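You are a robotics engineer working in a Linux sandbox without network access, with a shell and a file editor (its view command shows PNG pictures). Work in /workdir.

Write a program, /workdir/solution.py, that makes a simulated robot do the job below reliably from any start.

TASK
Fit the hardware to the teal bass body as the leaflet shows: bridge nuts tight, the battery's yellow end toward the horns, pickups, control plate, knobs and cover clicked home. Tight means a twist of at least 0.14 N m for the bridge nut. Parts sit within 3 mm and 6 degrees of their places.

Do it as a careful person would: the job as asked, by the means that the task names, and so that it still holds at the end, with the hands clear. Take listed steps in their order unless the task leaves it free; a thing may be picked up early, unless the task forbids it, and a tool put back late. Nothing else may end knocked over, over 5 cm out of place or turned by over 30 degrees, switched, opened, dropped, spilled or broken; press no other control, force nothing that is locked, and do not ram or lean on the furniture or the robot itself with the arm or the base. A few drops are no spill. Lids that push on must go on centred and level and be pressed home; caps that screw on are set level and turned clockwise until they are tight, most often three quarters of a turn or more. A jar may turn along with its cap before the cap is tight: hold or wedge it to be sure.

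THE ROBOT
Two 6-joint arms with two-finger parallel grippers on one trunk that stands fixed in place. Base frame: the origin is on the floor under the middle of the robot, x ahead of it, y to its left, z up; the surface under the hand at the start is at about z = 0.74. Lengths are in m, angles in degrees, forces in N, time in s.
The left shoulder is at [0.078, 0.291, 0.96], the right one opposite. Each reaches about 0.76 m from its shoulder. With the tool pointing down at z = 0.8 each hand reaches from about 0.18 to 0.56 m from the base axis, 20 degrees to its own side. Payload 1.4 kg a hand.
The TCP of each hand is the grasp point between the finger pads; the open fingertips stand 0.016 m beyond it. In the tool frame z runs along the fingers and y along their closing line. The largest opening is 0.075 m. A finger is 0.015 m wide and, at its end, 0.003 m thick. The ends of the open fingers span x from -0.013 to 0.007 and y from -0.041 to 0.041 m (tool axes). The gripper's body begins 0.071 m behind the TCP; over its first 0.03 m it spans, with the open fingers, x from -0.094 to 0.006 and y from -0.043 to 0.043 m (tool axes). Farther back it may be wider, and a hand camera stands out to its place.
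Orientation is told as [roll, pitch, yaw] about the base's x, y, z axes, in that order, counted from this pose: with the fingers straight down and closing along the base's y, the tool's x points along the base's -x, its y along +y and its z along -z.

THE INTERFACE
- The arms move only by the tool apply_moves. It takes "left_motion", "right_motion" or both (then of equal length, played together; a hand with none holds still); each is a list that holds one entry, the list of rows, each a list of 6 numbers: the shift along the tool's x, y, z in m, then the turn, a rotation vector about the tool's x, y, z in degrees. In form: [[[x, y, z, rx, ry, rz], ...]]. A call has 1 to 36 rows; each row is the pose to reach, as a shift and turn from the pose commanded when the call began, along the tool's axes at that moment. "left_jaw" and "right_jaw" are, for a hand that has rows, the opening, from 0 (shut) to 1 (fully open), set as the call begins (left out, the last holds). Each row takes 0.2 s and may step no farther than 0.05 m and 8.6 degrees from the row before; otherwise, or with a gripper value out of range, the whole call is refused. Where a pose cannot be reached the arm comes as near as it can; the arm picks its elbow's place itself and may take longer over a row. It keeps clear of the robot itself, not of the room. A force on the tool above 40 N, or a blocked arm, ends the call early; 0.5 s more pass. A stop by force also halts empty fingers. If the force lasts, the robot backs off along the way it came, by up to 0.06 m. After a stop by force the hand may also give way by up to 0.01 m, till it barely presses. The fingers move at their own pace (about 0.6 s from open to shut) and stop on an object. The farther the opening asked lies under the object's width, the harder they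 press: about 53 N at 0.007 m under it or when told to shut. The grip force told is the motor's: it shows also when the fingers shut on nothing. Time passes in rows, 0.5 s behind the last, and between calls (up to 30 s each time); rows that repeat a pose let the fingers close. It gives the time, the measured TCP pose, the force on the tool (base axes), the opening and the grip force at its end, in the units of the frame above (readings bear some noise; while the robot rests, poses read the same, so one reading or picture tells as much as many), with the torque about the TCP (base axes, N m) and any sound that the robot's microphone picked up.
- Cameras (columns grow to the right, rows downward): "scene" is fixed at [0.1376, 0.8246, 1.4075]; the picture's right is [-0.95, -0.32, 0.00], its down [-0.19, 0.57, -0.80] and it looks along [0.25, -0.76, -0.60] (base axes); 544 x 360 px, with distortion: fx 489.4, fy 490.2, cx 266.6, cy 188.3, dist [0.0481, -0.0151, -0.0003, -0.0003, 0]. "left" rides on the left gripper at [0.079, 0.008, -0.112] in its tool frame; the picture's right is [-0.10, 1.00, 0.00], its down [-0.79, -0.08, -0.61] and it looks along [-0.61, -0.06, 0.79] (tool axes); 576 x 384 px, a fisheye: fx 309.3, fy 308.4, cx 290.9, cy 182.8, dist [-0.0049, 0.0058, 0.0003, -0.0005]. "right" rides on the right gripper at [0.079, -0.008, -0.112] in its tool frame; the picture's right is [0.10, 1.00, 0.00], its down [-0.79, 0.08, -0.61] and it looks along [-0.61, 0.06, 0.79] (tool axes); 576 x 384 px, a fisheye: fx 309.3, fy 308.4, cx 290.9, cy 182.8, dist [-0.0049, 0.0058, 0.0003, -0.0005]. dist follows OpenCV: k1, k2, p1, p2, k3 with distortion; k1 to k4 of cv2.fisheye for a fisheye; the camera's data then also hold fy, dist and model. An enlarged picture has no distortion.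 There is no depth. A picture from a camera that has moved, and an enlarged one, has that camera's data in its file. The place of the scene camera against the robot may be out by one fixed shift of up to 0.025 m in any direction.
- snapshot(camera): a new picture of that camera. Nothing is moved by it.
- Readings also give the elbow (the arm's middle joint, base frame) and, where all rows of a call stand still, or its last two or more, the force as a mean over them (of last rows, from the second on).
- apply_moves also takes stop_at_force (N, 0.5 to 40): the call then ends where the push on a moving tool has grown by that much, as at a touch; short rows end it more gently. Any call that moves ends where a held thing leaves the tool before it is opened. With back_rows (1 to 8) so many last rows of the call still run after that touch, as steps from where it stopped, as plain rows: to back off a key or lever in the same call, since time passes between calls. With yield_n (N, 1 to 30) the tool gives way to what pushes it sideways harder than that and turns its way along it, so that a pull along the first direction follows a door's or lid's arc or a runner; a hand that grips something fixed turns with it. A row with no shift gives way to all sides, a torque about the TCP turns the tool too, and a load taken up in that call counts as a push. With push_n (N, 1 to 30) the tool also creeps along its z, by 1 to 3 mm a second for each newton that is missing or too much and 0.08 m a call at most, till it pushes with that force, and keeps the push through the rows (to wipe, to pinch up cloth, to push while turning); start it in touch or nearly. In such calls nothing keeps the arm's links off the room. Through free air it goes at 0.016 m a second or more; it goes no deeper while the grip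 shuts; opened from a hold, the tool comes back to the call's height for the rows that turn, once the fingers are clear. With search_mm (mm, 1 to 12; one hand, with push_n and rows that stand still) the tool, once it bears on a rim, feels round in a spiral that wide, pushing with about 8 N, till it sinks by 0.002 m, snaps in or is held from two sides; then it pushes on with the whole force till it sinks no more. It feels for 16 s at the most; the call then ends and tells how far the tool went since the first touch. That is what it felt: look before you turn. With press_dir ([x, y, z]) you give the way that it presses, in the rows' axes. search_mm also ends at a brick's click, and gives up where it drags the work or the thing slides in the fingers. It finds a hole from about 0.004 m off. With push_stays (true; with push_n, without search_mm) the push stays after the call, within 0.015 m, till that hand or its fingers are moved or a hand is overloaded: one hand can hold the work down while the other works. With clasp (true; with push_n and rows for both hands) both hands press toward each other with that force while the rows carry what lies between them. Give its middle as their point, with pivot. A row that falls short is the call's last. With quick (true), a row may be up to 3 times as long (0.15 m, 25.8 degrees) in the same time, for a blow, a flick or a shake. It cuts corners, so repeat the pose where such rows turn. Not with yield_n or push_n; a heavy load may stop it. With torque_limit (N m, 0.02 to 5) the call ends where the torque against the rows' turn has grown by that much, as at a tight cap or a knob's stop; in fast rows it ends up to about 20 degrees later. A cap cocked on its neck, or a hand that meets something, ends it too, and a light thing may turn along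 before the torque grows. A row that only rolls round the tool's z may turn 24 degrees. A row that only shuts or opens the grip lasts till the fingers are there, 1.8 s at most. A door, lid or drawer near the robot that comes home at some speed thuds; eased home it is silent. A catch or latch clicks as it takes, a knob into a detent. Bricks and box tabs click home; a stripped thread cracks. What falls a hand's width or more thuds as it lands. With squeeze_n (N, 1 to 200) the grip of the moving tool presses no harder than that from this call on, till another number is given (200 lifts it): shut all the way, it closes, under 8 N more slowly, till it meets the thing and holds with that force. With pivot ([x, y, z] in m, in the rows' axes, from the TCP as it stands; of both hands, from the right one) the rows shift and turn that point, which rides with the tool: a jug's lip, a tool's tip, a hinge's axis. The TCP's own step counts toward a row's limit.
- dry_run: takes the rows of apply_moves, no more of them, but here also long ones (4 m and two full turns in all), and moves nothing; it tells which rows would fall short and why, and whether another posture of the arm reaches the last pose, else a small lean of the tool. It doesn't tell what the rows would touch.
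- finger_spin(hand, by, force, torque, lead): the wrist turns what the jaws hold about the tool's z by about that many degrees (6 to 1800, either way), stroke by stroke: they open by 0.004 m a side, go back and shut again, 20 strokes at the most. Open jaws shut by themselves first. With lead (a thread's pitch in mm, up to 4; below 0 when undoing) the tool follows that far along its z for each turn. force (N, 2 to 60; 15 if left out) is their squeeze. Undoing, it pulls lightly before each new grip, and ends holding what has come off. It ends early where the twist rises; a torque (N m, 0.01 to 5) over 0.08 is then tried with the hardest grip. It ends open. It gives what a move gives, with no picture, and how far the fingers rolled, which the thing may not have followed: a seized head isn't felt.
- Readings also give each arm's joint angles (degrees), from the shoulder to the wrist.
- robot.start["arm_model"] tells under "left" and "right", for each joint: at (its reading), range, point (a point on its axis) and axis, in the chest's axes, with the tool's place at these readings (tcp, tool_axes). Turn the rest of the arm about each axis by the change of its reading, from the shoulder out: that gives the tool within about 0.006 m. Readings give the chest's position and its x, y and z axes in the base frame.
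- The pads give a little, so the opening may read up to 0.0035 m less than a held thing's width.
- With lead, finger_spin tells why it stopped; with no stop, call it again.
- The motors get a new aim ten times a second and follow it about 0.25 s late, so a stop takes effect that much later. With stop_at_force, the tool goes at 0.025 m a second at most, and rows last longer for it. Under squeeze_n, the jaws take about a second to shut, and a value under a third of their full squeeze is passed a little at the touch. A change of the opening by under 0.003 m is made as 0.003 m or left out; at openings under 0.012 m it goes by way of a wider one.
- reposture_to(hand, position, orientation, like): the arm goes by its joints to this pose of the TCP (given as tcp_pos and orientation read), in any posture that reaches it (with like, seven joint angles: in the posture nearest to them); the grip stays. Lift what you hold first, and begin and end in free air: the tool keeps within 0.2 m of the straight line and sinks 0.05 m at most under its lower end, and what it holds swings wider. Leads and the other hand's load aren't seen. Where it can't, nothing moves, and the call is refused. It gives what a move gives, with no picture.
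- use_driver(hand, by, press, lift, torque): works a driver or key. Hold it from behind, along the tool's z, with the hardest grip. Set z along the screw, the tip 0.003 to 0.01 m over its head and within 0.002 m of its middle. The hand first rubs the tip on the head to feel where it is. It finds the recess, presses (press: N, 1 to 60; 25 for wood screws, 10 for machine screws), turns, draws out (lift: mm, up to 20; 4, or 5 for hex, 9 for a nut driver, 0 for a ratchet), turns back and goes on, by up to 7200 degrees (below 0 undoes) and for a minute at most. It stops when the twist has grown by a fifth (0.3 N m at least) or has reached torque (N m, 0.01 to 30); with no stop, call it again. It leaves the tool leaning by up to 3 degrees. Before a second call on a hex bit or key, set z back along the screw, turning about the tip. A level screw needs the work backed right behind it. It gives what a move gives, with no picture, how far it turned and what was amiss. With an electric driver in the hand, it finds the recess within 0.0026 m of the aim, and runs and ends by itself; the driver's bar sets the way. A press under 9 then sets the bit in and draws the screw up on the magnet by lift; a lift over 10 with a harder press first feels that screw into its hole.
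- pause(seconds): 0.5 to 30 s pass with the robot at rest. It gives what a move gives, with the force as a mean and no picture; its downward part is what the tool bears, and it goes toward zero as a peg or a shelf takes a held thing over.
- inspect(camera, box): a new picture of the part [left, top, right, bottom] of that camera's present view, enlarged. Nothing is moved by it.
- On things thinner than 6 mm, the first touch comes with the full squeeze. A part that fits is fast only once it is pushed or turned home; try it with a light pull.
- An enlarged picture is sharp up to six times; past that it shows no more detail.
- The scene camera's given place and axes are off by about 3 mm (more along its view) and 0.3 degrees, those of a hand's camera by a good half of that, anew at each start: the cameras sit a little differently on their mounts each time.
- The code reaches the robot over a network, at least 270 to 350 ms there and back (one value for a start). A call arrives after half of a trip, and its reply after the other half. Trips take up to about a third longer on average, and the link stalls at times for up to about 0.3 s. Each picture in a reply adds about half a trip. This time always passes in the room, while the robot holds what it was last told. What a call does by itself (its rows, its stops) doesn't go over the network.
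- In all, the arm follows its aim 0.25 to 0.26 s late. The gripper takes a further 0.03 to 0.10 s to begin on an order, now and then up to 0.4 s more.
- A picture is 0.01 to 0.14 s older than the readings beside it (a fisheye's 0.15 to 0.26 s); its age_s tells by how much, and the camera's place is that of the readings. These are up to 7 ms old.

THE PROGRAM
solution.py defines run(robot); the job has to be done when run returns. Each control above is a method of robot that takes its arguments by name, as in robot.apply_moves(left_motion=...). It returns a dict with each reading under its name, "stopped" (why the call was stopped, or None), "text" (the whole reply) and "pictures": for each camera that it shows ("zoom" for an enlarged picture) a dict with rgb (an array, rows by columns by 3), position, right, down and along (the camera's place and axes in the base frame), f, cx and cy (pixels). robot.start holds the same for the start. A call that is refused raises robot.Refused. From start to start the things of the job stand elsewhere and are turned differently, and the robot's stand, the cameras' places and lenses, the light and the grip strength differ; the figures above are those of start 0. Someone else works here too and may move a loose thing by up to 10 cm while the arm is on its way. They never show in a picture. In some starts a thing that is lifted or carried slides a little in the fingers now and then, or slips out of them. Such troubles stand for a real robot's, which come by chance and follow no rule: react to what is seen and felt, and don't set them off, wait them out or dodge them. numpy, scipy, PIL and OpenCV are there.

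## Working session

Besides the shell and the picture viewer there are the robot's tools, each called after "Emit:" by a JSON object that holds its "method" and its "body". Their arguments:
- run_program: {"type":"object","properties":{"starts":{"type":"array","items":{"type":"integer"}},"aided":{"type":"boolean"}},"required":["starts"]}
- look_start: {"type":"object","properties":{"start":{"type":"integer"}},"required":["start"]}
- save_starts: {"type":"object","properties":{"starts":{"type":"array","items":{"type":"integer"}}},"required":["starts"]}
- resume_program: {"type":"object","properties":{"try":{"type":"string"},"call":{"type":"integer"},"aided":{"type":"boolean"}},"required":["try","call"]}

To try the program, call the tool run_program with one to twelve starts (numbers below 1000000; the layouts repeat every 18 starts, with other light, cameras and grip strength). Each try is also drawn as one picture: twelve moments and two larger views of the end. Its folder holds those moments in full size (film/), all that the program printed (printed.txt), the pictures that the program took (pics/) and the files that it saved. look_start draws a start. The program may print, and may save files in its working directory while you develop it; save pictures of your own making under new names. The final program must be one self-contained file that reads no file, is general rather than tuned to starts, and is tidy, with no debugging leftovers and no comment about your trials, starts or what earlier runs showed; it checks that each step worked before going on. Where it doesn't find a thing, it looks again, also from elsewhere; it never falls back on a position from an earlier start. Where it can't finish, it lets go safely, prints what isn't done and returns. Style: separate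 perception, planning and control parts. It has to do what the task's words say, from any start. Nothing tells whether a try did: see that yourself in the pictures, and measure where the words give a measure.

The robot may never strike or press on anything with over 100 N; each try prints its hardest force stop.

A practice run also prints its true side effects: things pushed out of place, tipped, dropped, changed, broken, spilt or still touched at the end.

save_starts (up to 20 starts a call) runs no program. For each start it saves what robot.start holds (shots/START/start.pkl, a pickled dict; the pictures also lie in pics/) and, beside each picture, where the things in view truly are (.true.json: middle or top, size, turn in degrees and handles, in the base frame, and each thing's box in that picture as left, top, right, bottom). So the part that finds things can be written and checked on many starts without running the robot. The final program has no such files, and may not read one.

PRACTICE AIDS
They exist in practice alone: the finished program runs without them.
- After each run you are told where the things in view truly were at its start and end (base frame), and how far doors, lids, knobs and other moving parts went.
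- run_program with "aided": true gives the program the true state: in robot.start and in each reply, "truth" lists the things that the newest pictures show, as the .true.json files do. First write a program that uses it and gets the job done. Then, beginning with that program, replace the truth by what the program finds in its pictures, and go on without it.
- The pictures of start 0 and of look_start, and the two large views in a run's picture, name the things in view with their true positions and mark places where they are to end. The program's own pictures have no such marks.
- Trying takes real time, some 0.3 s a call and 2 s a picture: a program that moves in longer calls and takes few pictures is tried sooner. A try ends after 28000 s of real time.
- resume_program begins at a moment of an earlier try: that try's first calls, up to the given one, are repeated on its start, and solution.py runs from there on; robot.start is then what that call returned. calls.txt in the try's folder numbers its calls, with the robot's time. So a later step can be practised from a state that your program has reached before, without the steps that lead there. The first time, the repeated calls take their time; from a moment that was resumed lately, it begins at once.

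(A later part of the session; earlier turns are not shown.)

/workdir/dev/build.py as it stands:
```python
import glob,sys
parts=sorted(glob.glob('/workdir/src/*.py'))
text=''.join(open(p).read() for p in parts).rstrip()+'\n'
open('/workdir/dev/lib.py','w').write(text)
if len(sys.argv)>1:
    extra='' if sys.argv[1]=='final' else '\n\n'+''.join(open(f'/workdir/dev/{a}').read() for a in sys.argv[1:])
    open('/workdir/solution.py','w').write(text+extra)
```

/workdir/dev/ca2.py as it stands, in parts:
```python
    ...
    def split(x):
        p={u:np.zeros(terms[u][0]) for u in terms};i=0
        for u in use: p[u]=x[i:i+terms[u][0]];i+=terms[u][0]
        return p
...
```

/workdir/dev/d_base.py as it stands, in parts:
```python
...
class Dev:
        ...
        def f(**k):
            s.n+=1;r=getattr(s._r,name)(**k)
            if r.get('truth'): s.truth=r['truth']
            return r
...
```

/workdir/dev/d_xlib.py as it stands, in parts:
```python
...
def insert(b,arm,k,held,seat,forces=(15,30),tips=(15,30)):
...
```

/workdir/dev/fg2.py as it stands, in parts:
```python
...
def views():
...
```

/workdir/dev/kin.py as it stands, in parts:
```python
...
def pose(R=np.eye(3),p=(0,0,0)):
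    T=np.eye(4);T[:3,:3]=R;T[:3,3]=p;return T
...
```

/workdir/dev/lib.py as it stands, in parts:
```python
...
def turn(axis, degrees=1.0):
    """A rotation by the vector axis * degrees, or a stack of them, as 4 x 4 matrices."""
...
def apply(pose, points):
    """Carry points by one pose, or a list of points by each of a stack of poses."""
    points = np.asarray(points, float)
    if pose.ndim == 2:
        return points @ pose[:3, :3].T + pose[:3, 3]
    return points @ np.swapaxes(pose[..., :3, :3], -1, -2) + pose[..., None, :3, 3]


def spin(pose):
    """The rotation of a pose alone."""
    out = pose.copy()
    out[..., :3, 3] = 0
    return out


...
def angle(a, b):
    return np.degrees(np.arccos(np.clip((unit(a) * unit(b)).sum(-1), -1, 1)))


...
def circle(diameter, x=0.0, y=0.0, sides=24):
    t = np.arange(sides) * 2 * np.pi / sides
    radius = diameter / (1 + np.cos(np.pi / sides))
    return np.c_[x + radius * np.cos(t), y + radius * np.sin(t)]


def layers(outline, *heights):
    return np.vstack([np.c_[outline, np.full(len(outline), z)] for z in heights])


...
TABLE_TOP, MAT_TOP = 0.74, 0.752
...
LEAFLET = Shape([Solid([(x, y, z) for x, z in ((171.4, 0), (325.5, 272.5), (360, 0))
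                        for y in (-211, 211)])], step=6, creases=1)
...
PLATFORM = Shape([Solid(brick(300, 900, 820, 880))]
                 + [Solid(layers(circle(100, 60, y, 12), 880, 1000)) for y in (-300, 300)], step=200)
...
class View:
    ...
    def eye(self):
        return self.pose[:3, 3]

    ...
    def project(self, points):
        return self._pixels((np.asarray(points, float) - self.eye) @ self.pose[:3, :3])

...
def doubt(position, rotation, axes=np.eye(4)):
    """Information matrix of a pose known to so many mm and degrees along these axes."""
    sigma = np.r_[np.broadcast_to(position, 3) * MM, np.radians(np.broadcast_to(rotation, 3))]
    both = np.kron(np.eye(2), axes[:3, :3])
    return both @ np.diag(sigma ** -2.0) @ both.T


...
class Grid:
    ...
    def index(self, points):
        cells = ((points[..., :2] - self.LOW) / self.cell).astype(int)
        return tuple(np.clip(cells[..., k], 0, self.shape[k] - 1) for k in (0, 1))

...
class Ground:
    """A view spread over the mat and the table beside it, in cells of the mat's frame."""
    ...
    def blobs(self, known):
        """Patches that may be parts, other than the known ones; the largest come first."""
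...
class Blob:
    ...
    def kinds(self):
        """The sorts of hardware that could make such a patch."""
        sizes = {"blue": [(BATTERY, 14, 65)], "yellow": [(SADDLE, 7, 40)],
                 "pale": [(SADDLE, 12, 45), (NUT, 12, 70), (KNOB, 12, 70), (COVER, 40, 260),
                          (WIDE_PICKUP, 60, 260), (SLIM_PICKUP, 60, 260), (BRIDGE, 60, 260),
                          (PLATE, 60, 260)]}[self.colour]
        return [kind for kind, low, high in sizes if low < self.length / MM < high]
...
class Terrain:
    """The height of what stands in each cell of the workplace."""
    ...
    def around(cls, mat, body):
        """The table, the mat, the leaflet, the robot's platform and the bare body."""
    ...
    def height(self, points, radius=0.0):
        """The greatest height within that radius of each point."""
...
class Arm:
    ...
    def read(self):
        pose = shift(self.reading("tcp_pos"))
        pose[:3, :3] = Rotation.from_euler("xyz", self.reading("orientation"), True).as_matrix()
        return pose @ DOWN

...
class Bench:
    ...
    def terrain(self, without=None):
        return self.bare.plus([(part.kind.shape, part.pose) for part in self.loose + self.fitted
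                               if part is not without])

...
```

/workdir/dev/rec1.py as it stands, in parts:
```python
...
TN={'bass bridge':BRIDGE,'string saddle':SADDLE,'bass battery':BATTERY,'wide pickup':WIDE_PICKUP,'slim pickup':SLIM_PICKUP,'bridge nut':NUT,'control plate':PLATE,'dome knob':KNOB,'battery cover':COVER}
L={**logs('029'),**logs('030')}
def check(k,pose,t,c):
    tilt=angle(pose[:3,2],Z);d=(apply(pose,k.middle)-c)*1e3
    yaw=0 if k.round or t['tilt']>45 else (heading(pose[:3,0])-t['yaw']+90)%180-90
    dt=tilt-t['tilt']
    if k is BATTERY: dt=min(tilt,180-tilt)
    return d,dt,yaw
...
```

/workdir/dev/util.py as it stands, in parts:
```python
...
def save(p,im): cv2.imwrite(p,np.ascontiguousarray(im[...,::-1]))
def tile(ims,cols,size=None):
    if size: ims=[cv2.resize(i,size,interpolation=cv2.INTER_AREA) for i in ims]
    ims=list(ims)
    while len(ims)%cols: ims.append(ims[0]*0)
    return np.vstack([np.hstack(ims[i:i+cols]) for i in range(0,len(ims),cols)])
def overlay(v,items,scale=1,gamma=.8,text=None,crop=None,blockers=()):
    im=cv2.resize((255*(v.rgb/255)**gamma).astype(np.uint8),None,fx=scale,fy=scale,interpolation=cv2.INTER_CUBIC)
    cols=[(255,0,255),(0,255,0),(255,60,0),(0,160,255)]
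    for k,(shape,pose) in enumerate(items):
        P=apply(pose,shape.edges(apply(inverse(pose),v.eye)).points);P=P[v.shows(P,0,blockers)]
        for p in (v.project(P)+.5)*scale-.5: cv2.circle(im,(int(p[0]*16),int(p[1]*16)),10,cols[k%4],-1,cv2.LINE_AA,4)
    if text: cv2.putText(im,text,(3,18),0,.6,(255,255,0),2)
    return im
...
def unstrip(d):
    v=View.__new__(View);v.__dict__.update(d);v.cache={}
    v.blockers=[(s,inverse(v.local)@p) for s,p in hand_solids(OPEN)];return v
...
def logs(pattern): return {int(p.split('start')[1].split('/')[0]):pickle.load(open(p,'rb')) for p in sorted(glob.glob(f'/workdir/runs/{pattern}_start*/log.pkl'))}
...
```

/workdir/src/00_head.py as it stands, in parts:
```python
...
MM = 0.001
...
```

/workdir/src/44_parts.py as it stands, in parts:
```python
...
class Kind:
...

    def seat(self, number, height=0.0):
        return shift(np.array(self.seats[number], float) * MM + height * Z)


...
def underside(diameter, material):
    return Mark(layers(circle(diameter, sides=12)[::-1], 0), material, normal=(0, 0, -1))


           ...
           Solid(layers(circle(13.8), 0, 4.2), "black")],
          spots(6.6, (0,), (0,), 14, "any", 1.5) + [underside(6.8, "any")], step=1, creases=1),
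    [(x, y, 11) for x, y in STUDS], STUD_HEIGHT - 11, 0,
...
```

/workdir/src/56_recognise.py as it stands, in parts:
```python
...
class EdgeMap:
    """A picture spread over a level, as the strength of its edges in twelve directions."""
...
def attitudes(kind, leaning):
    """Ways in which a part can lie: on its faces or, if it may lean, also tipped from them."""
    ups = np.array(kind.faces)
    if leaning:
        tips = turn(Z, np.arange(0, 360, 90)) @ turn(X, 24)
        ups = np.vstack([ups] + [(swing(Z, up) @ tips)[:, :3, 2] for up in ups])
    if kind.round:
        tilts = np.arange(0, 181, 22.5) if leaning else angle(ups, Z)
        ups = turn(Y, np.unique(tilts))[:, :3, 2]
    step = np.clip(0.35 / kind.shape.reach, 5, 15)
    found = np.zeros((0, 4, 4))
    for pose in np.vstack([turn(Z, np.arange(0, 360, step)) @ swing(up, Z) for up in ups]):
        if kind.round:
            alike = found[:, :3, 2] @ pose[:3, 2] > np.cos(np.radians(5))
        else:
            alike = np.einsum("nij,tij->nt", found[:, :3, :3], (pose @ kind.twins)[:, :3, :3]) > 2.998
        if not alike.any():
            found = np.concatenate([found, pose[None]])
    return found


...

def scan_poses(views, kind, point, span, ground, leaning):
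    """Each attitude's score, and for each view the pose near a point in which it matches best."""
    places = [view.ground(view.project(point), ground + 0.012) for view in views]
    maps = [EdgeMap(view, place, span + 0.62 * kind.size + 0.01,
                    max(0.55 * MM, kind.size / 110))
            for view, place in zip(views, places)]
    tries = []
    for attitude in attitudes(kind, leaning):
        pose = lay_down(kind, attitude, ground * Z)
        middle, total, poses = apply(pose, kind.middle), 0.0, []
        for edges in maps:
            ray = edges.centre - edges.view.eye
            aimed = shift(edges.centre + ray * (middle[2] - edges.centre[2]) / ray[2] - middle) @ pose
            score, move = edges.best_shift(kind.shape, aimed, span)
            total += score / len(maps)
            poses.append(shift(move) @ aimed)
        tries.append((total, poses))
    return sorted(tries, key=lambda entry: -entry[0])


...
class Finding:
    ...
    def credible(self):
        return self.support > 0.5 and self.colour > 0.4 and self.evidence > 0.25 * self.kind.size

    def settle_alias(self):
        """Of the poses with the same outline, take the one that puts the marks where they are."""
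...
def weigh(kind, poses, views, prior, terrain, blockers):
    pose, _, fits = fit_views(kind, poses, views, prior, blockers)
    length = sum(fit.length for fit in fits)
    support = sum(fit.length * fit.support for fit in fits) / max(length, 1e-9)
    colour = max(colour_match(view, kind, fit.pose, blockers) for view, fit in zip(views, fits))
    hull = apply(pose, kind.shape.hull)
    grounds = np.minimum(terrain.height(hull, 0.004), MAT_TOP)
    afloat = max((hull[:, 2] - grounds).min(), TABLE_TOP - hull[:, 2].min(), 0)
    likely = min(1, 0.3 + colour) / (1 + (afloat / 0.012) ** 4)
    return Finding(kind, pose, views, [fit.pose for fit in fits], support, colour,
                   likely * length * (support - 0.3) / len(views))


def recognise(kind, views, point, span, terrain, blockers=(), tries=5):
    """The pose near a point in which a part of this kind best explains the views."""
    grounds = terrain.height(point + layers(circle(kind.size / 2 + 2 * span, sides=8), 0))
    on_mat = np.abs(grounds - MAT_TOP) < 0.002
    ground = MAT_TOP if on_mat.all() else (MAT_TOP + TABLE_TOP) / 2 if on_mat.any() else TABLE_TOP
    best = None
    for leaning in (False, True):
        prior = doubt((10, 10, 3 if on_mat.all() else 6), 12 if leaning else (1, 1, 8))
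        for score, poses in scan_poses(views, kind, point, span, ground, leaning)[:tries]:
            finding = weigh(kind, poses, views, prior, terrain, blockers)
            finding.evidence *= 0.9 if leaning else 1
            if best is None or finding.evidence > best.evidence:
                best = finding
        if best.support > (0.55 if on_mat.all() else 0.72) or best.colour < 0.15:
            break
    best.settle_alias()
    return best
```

View /tmp/a.png

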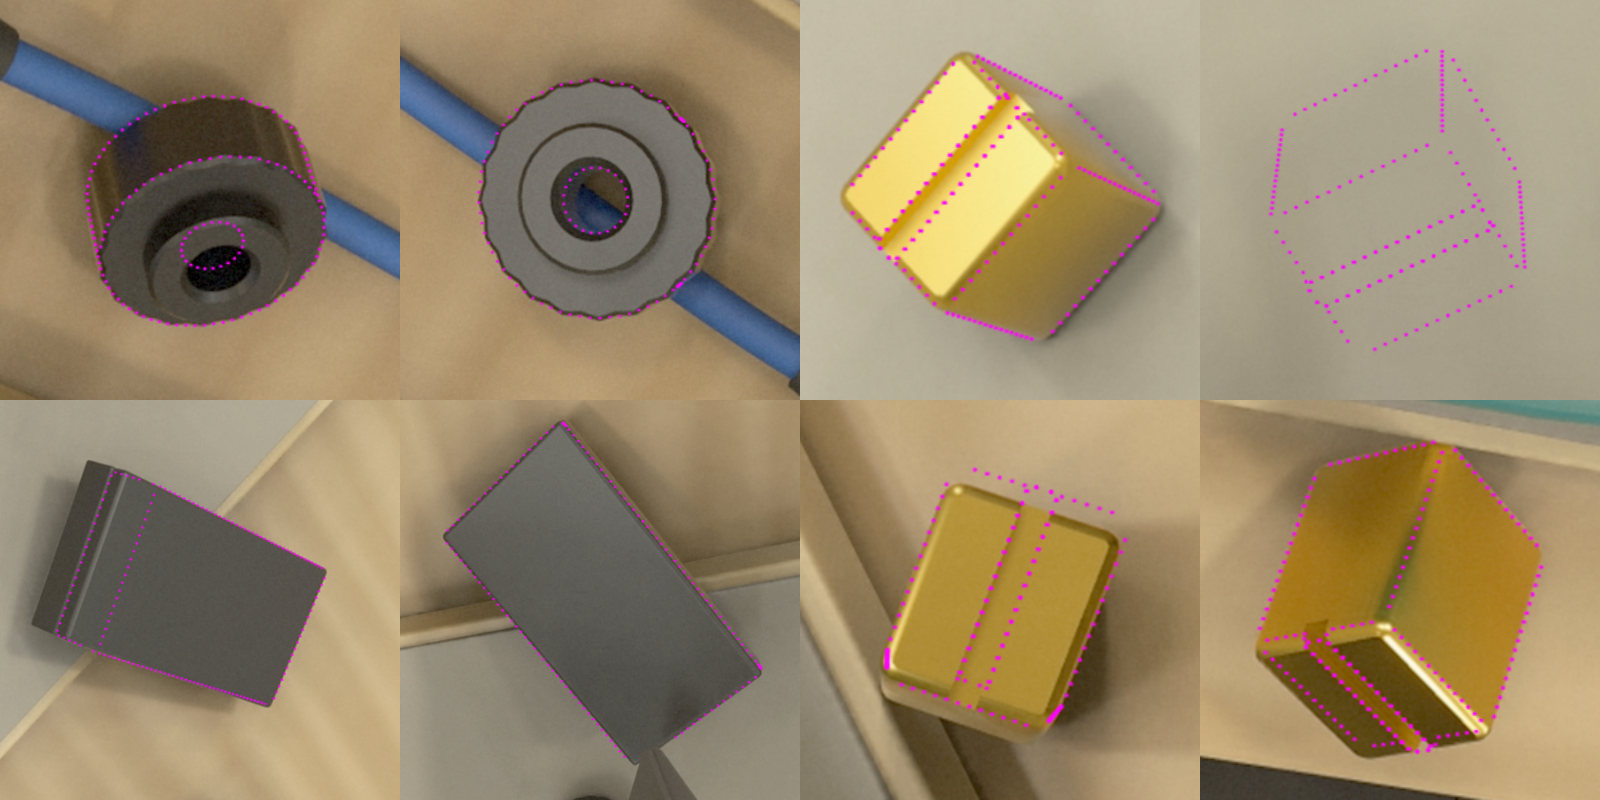

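```bash
cd /workdir && python3 - <<'E'
p='src/56_recognise.py';s=open(p).read()
s=s.replace('''def scan_poses(views, kind, point, span, ground, leaning):
    """Each attitude's score, and for each view the pose near a point in which it matches best."""
    places = [view.ground(view.project(point), ground + 0.012) for view in views]
    maps = [EdgeMap(view, place, span + 0.62 * kind.size + 0.01,
                    max(0.55 * MM, kind.size / 110))
            for view, place in zip(views, places)]
    tries = []
    for attitude in attitudes(kind, leaning):
''','''def scan_poses(maps, kind, choices, span, ground, count, apart):
    """The best of these attitudes, so many degrees apart, each as a pose for every edge map."""
    tries = []
    for attitude in choices:
''').replace('''    return sorted(tries, key=lambda entry: -entry[0])
''','''    best = []
    for _, poses in sorted(tries, key=lambda entry: -entry[0]):
        if all(kind.turn_between(poses[0], other[0]) > apart for other in best):
            best.append(poses)
        if len(best) == count:
            break
    return best
''')
a=s.index('def recognise(')
s=s[:a]+'''NUDGES = turn(np.array(list(product((-7, 0, 7), repeat=3))))


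def recognise(kind, views, point, span, terrain, blockers=()):
    """The pose near a point in which a part of this kind best explains the views."""
    grounds = terrain.height(point + layers(circle(kind.size / 2 + 2 * span, sides=8), 0))
    on_mat = np.abs(grounds - MAT_TOP) < 0.002
    ground = MAT_TOP if on_mat.all() else (MAT_TOP + TABLE_TOP) / 2 if on_mat.any() else TABLE_TOP
    maps = [EdgeMap(view, view.ground(view.project(point), ground + 0.012),
                    span + 0.62 * kind.size + 0.01, max(0.55 * MM, kind.size / 110))
            for view in views]

    def best_of(choices, count, apart, rotation):
        prior = doubt((10, 10, 3 if on_mat.all() else 6), rotation)
        return max((weigh(kind, poses, views, prior, terrain, blockers)
                    for poses in scan_poses(maps, kind, choices, span, ground, count, apart)),
                   key=lambda finding: finding.evidence)

    best = best_of(attitudes(kind, False), 4, 12, (1, 1, 8))
    if best.support < (0.55 if on_mat.all() else 0.75) and best.colour > 0.15:
        leaning = best_of(attitudes(kind, True), 5, 25, 12)
        nudged = best_of(NUDGES @ spin(leaning.pose), 3, 5, 6)
        best = max(best, leaning, nudged, key=lambda f: f.evidence * (1 if f is best else 0.9))
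    best.settle_alias()
    return best
'''
s=s.replace('''    support = sum(fit.length * fit.support for fit in fits) / max(length, 1e-9)
    colour''','''    borne = sum(fit.length * fit.support for fit in fits)
    colour''').replace('''[fit.pose for fit in fits], support, colour,
                   likely * length * (support - 0.3) / len(views))''','''[fit.pose for fit in fits],
                   min(fit.support for fit in fits), colour,
                   likely * (borne - 0.3 * length) / len(views))''')
s=s.replace("self.support > 0.5 and","self.support > 0.45 and").replace("(0.55 if on_mat.all() else 0.75)","(0.5 if on_mat.all() else 0.72)")
s=s.replace('''        if kind.round:
            alike = found[:, :3, 2] @ pose[:3, 2] > np.cos(np.radians(5))
        else:
            alike = np.einsum("nij,tij->nt", found[:, :3, :3], (pose @ kind.twins)[:, :3, :3]) > 2.998
        if not alike.any():
''','''        if (kind.turn_between(found, pose) > 3).all():
''')
open(p,'w').write(s)
p='src/44_parts.py';s=open(p).read()
s=s.replace('''    def seat(self''','''    def turn_between(self, poses, pose):
        """By how many degrees poses differ from another one, as far as that can be told."""
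        if self.round:
            return angle(poses[..., :3, 2], pose[:3, 2])
        trace = np.einsum("...ij,tij->...t", poses[..., :3, :3], (pose @ self.twins)[:, :3, :3])
        return np.degrees(np.arccos(np.clip((trace.max(-1) - 1) / 2, -1, 1)))

    def seat(self''')
s=s.replace('''[underside(6.8, "any")], step=1, creases=1)''','''[underside(d, "any") for d in (8.3, 13.4)],
          step=1, creases=1)''')
open(p,'w').write(s)
E
python3 dev/build.py; export OMP_NUM_THREADS=1 OPENBLAS_NUM_THREADS=1; python3 dev/rec1.py
cat > dev/rec2.py <<'E'
from rec1 import *
def job(s):
    l=L[s];T=Terrain.around(l['mat'],l['body']);out=[];bl=[(PLATFORM,np.eye(4),.003),(LEAFLET,l['mat'],.003)]
    for i,(vs,t,c) in enumerate(l['close']):
        k=TN[t['name']]
        for j,d in enumerate(vs[:1]):
            v=unstrip(d);t0=time.time();B=Ground(v,l['mat'],l['body']).blobs([]);B=[b for b in B if np.linalg.norm((b.point-c)[:2])<max(.015,k.size/3)]
            F=[(recognise(kk,[v],b.point,np.clip(abs(b.length-.85*kk.size)/2+.008,.008,.06),T,bl),b) for b in B for kk in b.kinds()]
            good=[f for f,b in F if f.kind is k and f.credible and np.linalg.norm((apply(f.pose,k.middle)-c)[:2])<.012]
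            oth=max([f for f,b in F if f.kind is not k and f.credible],key=lambda f:f.evidence,default=None)
            g=max(good,key=lambda f:f.evidence,default=None)
            if g is None or oth and oth.evidence>.6*g.evidence or abs(check(k,g.pose,t,c)[1])>12:
                out.append('%d.%d.%d %s T%d blobs %s'%(s,i,j,k.name,t['tilt'],[(b.colour,int(b.length*1e3)) for b in B])+(' | E %.0f sup %.2f dt %.0f'%(g.evidence*1e3,g.support,check(k,g.pose,t,c)[1]) if g else ' | MISSED')+(' | %s E %.0f sup %.2f col %.2f'%(oth.kind.name,oth.evidence*1e3,oth.support,oth.colour) if oth else ''))
    return '\n'.join(out)
if __name__=='__main__':
    t=time.time()
    for o in Pool(2).imap(job,list(L)): print(o)
    print(time.time()-t)
E
cd dev; python3 rec2.py
```

```text
close 7.8 saddle T90 d[-4.5  0.4 -3.1] dt -2 dy 0 E 28 sup 0.69 col 1.00 sure 0.0  1.3s
close 18.0 slim pickup T88 d[-3.   0.8  1. ] dt 3 dy 0 E 120 sup 0.80 col 1.00 sure 0.0  0.5s
close 21.12 saddle T0 d[ 0.3  0.7 -0.8] dt 1 dy -0 E 7 sup 0.01 col 0.96 sure 0.2  1.1s
close 26.1 slim pickup T90 d[ 0.6 -0.6  2.6] dt -0 dy 0 E 127 sup 0.79 col 1.00 sure 0.0  2.1s
close 26.8 saddle T90 d[-0.1 -1.2 -1.4] dt 0 dy 0 E 31 sup 0.69 col 1.00 sure 0.0  1.1s
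close 27.8 saddle T90 d[-1.7  2.3 -1.3] dt 0 dy 0 E 29 sup 0.64 col 0.99 sure 0.0  1.1s
close 29.0 slim pickup T90 d[-0.5 -2.   1.4] dt -0 dy 0 E 126 sup 0.80 col 1.00 sure 0.0  1.5s
wide pickup 10 sup [0.61 0.69 0.77] E [145. 157. 177.] t 0.7
slim pickup 10 sup [0.61 0.76 0.79] E [ 93. 119. 122.] t 1.0
bridge 10 sup [0.69 0.73 0.74] E [295. 304. 323.] t 0.5
bridge nut 20 sup [0.56 0.62 0.68] E [36. 47. 52.] t 0.7
saddle 40 sup [0.01 0.54 0.57] E [ 7. 30. 33.] t 0.6
control plate 10 sup [0.63 0.65 0.67] E [191. 200. 206.] t 1.2
knob 30 sup [0.61 0.63 0.67] E [38. 41. 44.] t 0.6
battery 10 sup [0.63 0.67 0.69] E [80. 83. 85.] t 0.5
battery cover 10 sup [0.6  0.72 0.75] E [ 68.  92. 102.] t 0.7
2.12.0 saddle T0 blobs [('yellow', 54)] | MISSED

18.5.0 knob T180 blobs [] | MISSED
21.1.0 battery cover T0 blobs [] | MISSED
21.7.0 battery T0 blobs [('yellow', 25), ('pale', 52)] | MISSED | saddle E 13 sup 0.48 col 0.74
23.2.0 battery cover T0 blobs [] | MISSED
23.8.0 bridge nut T19 blobs [('pale', 62)] | E 44 sup 0.63 dt -5 | wide pickup E 45 sup 0.86 col 1.00

27.9.0 bridge nut T0 blobs [] | MISSED
29.4.0 knob T0 blobs [] | MISSED
29.8.0 saddle T29 blobs [('yellow', 21)] | E 28 sup 0.53 dt 62
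31.1.0 control plate T61 blobs [('yellow', 15)] | MISSED
31.3.0 knob T0 blobs [] | MISSED
31.7.0 knob T0 blobs [('pale', 79)] | MISSED
34.7.0 battery T0 blobs [('yellow', 24), ('pale', 43)] | MISSED | saddle E 16 sup 0.56 col 0.80
210.7707941532135
```

```bash
cd /workdir/dev && cat > /tmp/c5.py <<'E'
import sys;sys.path.insert(0,'/workdir/dev')
from util import *
L={**logs('029'),**logs('030')};ims=[]
for a in sys.argv[1:]:
    s,i=map(int,a.split('.'));l=L[s];v=unstrip(l['close'][i][0][0]);g=Ground(v,l['mat'],l['body']);im=overlay(v,[],text=a)
    for m,c in((~g.shown,(0,0,0)),(g.pale,(255,0,255)),(g.yellow,(255,0,0)),(g.blue,(0,255,255))):
        p=g.pixels[m&((g.pixels>0)&(g.pixels<574)).all(-1)].round().astype(int)
        for dx in(0,1):
            for dy in(0,1): im[p[:,1]+dy,p[:,0]+dx]=c
    ims.append(cv2.resize(im,(380,380),interpolation=cv2.INTER_AREA))
save('/tmp/a.png',tile(ims,5))
E
python3 /tmp/c5.py 2.12 18.5 21.1 21.7 23.2 23.8 27.9 29.4 31.1 31.7
```

```text
(no output)
```

View /tmp/a.png

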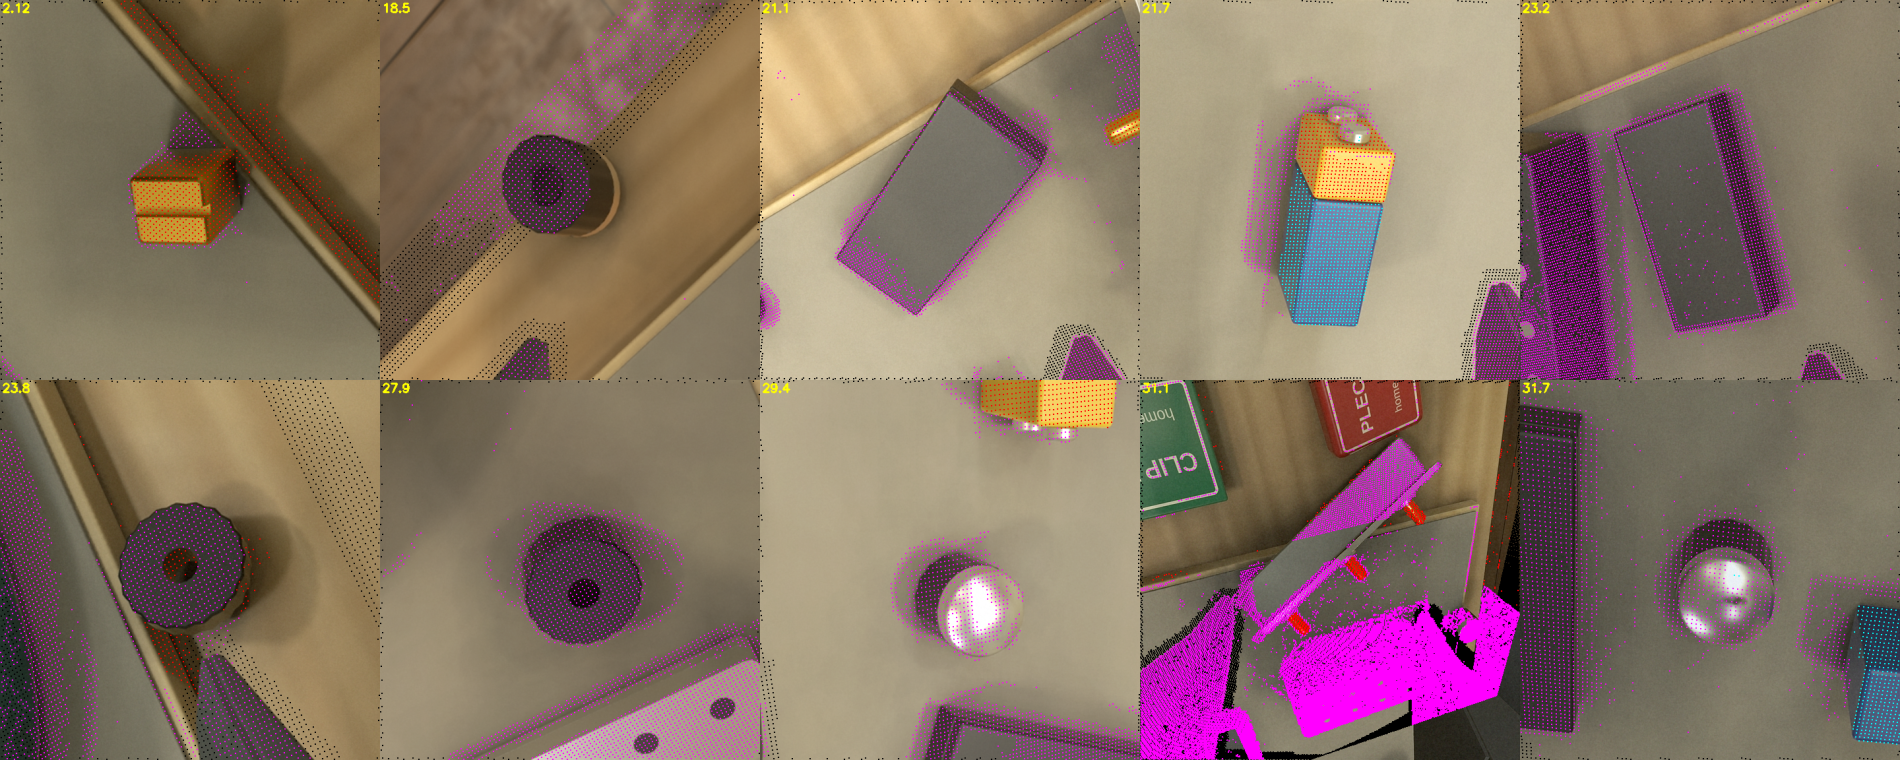

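```bash
cd /workdir
cat dev/d_xlib.py dev/d_x2.py dev/d_x3.py; ls runs | tr '\n' ' '
```

```text
HOSTS={SADDLE:BRIDGE,KNOB:PLATE}
def pick(b,part,c):
    arm=b.use(c.hand);T=b.terrain();k=part.kind
    hover=shift(upward(c.pick)*.035)@c.pick
    arm.go(T,arm.kinematics.solve(hover),c.width+c.spare,.008)
    v=arm.enlarge(part.hull,.012)
    f=fit_shape(k.shape,part.pose,[v],doubt((4,4,.7),(.3,.3,4)),(6,4,3,2,1.5,1,.7,.5),pivot=part.centre)
    print(' refit',mm6(inverse(part.pose)@f.pose),round(f.support,2));pic('pre',v,[(k.shape,f.pose)])
    tool=f.pose@inverse(part.pose)@c.pick;part.pose=f.pose
    arm.glide(shift(upward(tool)*.006)@tool,stride=.015);arm.settle_at(tool)
    print(' at',mm6(inverse(tool)@arm.tool))
    r=arm.rest(3,0);print(' width',arm.opening,arm.reading('grasp_force'))
    held=inverse(arm.tool)@tool@inverse(c.grasp);held=shift(0,-apply(held,c.grasp[:3,3])[1],0)@held
    arm.glide(shift(0,0,.04)@arm.tool,stride=.015,settle=2);b.loose.remove(part)
    v=arm.enlarge(apply(arm.tool@held,k.shape.hull),.008)
    f=fit_shape(k.shape,arm.tool@held,[v],doubt((1,.5,.5),(.5,1,.5),arm.tool),(3,2,1.5,1,.7,.5),pivot=arm.tool[:3,3])
    new=inverse(arm.tool)@f.pose;print(' inhand',mm6(new@inverse(held)),round(f.support,2),'sd',np.sqrt(np.diag(np.linalg.inv(f.information+doubt(50,50))))*[1e3,1e3,1e3,57,57,57]);pic('held',v,[(k.shape,f.pose)])
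    arm.load=apply(new,k.shape.hull);return arm,new
def nearest_twin(k,seat,pose):
    if k.round: return shift(seat[:3,3])@swing(pose[:3,2],seat[:3,2])@spin(pose)
    return min(seat@k.twins,key=lambda p:gap(p,pose)[1])
def look(b,arm,k,held,seat,tag='seat'):
    v=arm.enlarge(np.vstack([apply(seat,k.shape.hull),apply(arm.tool@held,k.shape.hull)]),.025)
    f=fit_shape(k.shape,arm.tool@held,[v],doubt((.5,.5,.2),(.3,.3,.5),arm.tool),(1.5,1,.7,.5),pivot=arm.tool[:3,3])
    new=inverse(arm.tool)@f.pose
    bl=[(p.kind.shape,p.pose,.001) for p in b.fitted]+[(k.shape,f.pose,.001)]
    g=fit_shape(BODY,b.body,[v],doubt(1.5,.25),(4,3,2,1.5,1,.7,.5),pivot=seat[:3,3],blockers=bl)
    s2=g.pose@inverse(b.body)@seat
    if k in HOSTS:
        h=[p for p in b.fitted if p.kind is HOSTS[k]][0];nom=g.pose@h.kind.seat(0)
        hf=fit_shape(h.kind.shape,nom,[v],doubt((.6,.6,.3),(.2,.2,.7)),(2,1.5,1,.7,.5),blockers=[x for x in bl if x[0] is not h.kind.shape]+[(BODY_BLOCK,g.pose,-.0005)])
        print('  host',mm6(inverse(nom)@hf.pose),round(hf.support,2));s2=hf.pose@inverse(nom)@s2;pic('host',v,[(h.kind.shape,hf.pose)],[(k.shape,f.pose,0)])
    b.seen=g.pose
    print(' look held',mm6(new@inverse(held)),round(f.support,2),'seat',mm6(inverse(seat)@s2),round(g.support,2),round(g.length,2));pic(tag,v,[(BODY,g.pose),(k.shape,f.pose)])
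    return new,s2
def bring(b,k,n,part):
    seat=b.body@k.seat(n);t0=time.time()
    c=plan_carry(b.terrain(part),{h:a.kinematics for h,a in b.arms.items()},part,shift(0,0,k.let_go*MM)@seat)
    print('==',k.name,c.hand,c.width,'cost %.2f'%c.cost,'tilts',angle(c.pick[:3,2],-Z).round(),angle(c.place[:3,2],-Z).round(),'plan %.1f s'%(time.time()-t0))
    arm,held=pick(b,part,c)
    seat=nearest_twin(k,seat,c.place@held)
    arm.go(b.terrain(),arm.kinematics.solve(shift(0,0,(k.entry+12)*MM)@seat@inverse(held)),None,.008)
    held,s2=look(b,arm,k,held,seat)
    up=shift(0,0,(k.entry+3)*MM)@s2
    arm.settle_at(up@inverse(held),.0003,4);print(' off',mm6(inverse(up)@arm.tool@held))
    held,s2=look(b,arm,k,held,seat);up=shift(0,0,(k.entry+3)*MM)@s2
    print(' off',mm6(inverse(up)@arm.tool@held))
    arm.settle_at(up@inverse(held),.0003,4);print(' off',mm6(inverse(up)@arm.tool@held))
    return arm,held,s2
def down(arm,held,seat,step,n,fmax=25):
    f0=None
    for i in range(n):
        r=arm.send([np.r_[arm.read[:3,:3].T@(-Z*step),0,0,0]]*3);F=arm.reading('force');f0=F if f0 is None else f0
        print('  ',mm6(inverse(seat)@arm.tool@held),F,brief(r))
        if F[2]-f0[2]>fmax or r['stopped']: break
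def say(tag,arm,r,seat,held):
    print('  ',tag,mm6(inverse(seat)@arm.tool@held),arm.reading('force'),'t',r['time'],r['stopped'] or '',brief(r))
def tru(b,k):
    b.link.call('snapshot',camera='scene')
    print('   truth',[{a:x for a,x in t.items() if a not in('name','size','box')} for t in b.link.robot.truth or [] if TRUE_NAMES.get(t['name']) is k and t['centre'][2]>.78])
def tip_press(b,arm,k,seat,forces,top):
    arm.glide(shift(0,0,.025)@arm.tool,stride=.015);arm.rest(4,0)
    tool=spin(arm.tool);p=apply(seat,[0,0,top*MM]);tool=shift(p+.006*Z)@tool@shift(0,0,-TIP)
    arm.settle_at(tool,.001,3)
    for f in forces:
        r=arm.push(f,8);say('tip %d'%f,arm,r,seat,shift(0,0,TIP)@inverse(spin(tool))@spin(seat)@shift(0,0,-top*MM))
    r=arm.push(1,15);print('   relax',arm.reading('force'));arm.glide(shift(0,0,.04)@arm.tool,stride=.015);arm.rest(3,OPEN)
def insert(b,arm,k,held,seat,forces=(15,30),tips=(15,30)):
    r=arm.push(5,10);say('push 5',arm,r,seat,held)
    if (arm.tool@held-seat)[2,3]>(k.entry-2.5)*MM:
        r=arm.push(8,6,search_mm=3);say('search',arm,r,seat,held)
    for f in forces:
        r=arm.push(f,8);say('push %d'%f,arm,r,seat,held)
    r=arm.push(1,15);say('relax',arm,r,seat,held)
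    pic('in',arm.enlarge(apply(seat,k.shape.hull),.02),[(k.shape,arm.tool@held)]);tru(b,k)
    r=arm.rest(3,arm.opening+.006);arm.load=None;say('open',arm,r,seat,held)
    if tips: tip_press(b,arm,k,seat,tips,k.shape.hull[:,2].max()/MM)
    else: arm.glide(shift(0,0,.03)@arm.tool,stride=.015);arm.rest(3,OPEN)
    v=arm.enlarge(apply(seat,k.shape.hull),.025)
    f=fit_shape(k.shape,seat,[v],doubt((1,1,4),1),(4,3,2,1.5,1,.7,.5),blockers=[(BODY_BLOCK,b.body,0)]);print('   after',mm6(inverse(seat)@f.pose),round(f.support,2))
    pic('after',v,[(k.shape,f.pose)],[(BODY_BLOCK,b.body,0)]);tru(b,k)
    b.fitted.append(Part(k,f.pose))
def easiest(b,k): return min([p for p in b.loose if p.kind is k],key=lambda p:angle(p.pose[:3,2],Z))

def send_poses(arm,tools,**o):
    K=arm.kinematics;P=K.read_pose(K.solve(np.array(tools)));origin=inverse(arm.read)
    return arm.send([twist(origin@p) for p in P],**o)
def wiggle(arm,tool,top,bottom,radius,n=24):
    t=np.arange(n);z=np.interp(t,[0,n*.4,n],[top,bottom,bottom]);r=np.interp(t,[0,n*.25,n*.8,n-2,n],[0,0,radius,0,0])
    return send_poses(arm,shift(r*np.cos(t*1.2),r*np.sin(t*1.2),z)@tool)
def place(b,k,n,forces=(8,15,30),tips=(30,)):
    arm,held,seat=bring(b,k,n,easiest(b,k))
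    tool=seat@inverse(held);e=k.entry*MM
    r=wiggle(arm,tool,e+.003,e-.008,.0012);say('wig',arm,r,seat,held)
    for f in forces:
        r=arm.push(f,12);say('push %d'%f,arm,r,seat,held)
    r=arm.push(1,15);say('relax',arm,r,seat,held)
    pic('in',arm.enlarge(apply(seat,k.shape.hull),.02),[(k.shape,arm.tool@held)]);tru(b,k)
    r=arm.rest(3,arm.opening+.006);arm.load=None
    if tips: tip_press(b,arm,k,seat,tips,k.shape.hull[:,2].max()/MM)
    else: arm.glide(shift(0,0,.03)@arm.tool,stride=.015);arm.rest(3,OPEN)
    v=arm.enlarge(apply(seat,k.shape.hull),.025)
    f=fit_shape(k.shape,seat,[v],doubt((1,1,4),1),(4,3,2,1.5,1,.7,.5),blockers=[(BODY_BLOCK,b.body,0)]);print('   after',mm6(inverse(seat)@f.pose),round(f.support,2))
    pic('after',v,[(k.shape,f.pose)],[(BODY_BLOCK,b.body,0)]);tru(b,k)
    b.fitted.append(Part(k,seat));checkpoint(b,k.name)
def place(b,k,n,forces=(8,15,30),tips=(30,)):
    arm,held,seat=bring(b,k,n,easiest(b,k))
    tool=seat@inverse(held);e=k.entry*MM
    r=wiggle(arm,tool,e+.003,e-.008,.0012);say('wig',arm,r,seat,held)
    for f in forces:
        r=arm.push(f,12);say('push %d'%f,arm,r,seat,held)
    r=arm.push(1,15);say('relax',arm,r,seat,held)
    pic('in',arm.enlarge(apply(seat,k.shape.hull),.02),[(k.shape,arm.tool@held)]);tru(b,k)
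    r=arm.rest(3,arm.opening+.006);arm.load=None
    if tips: tip_press(b,arm,k,seat,tips,k.shape.hull[:,2].max()/MM)
    else: arm.glide(shift(0,0,.03)@arm.tool,stride=.015);arm.rest(3,OPEN)
    v=arm.enlarge(apply(seat,k.shape.hull),.025)
    f=fit_shape(k.shape,seat,[v],doubt((1,1,4),1),(4,3,2,1.5,1,.7,.5),blockers=[(BODY_BLOCK,b.body,0)]);print('   after',mm6(inverse(seat)@f.pose),round(f.support,2))
    pic('after',v,[(k.shape,f.pose)],[(BODY_BLOCK,b.body,0)]);tru(b,k)
    b.fitted.append(Part(k,seat));checkpoint(b,k.name)
def peck(arm,held,seat,e,off):
    t=shift(off[0]*MM,off[1]*MM,0)@seat@inverse(held)
    arm.settle_at(shift(0,0,e+.003)@t,.0003,4);a=(arm.tool@held-seat)[:3,3]*1e3
    arm.glide(shift(0,0,e-.006)@t,stride=.002,settle=2);p=(arm.tool@held-seat)[:3,3]*1e3;F=arm.reading('force')
    return a,p,F
def run(robot):
    b,_=restore(robot);k=KNOB
    part=min([p for p in b.loose if p.kind is k],key=lambda p:p.pose[0,3])
    arm,held,seat=bring(b,k,1,part);e=k.entry*MM;checkpoint(b,'knob above',(arm.hand,held,seat))
    print('cam dir',(arm.tool@arm.lens.pose-seat)[:3,3]*1e3)
    for x in (-2,-1,0,1,2):
        for y in (-2,-1,0,1,2):
            a,p,F=peck(arm,held,seat,e,(x,y));print(x,y,a.round(1),p.round(1),F[2],'IN' if p[2]<k.entry-3.5 else '')
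            if x==y==0: pic('c',arm.enlarge(apply(seat,k.shape.hull),.03),[(k.shape,arm.tool@held)])
            arm.glide(shift(0,0,.011)@arm.tool,stride=.004)
def run(robot):
    b,_=restore(robot);p=[p for p in b.loose if p.kind is COVER][0];k=COVER
    d=pickle.load(open('/workdir/runs/027_start14/v_007_pre.pkl','rb'));v=View.__new__(View);v.__dict__.update(d[0]);v.cache={};v.blockers=list(zip([FINGERS[1],FINGERS[-1],RAILS],d[1]))
    c=p.centre;F=[fit_shape(k.shape,shift(c)@turn(Z,heading(p.pose[:3,0]))@turn(Y,t)@shift(-k.middle),[v],doubt((4,4,1),4),(6,4,3,2,1.5,1,.7),pivot=c) for t in (-20,20)]
    f=max(F,key=lambda f:f.support);p.pose=f.pose;print([x.support for x in F])
    place(b,COVER,0,forces=(5,10,15,20),tips=(15,25))
002_start13 003_start13 004_start4 005_start0 006_start0 007_start0 007_start7 008_start7 008_start9 009_start0 009_start6 010_start14 011_start14 012_start14 013_start14 014_start14 015_start14 016_start14 017_start14 018_start14 019_start14 020_start14 021_start14 022_start14 023_start14 024_start14 025_start14 026_start14 027_start14 028_start14 029_start2 029_start7 030_start18 030_start21 030_start23 030_start26 030_start27 030_start29 030_start31 030_start34 
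```

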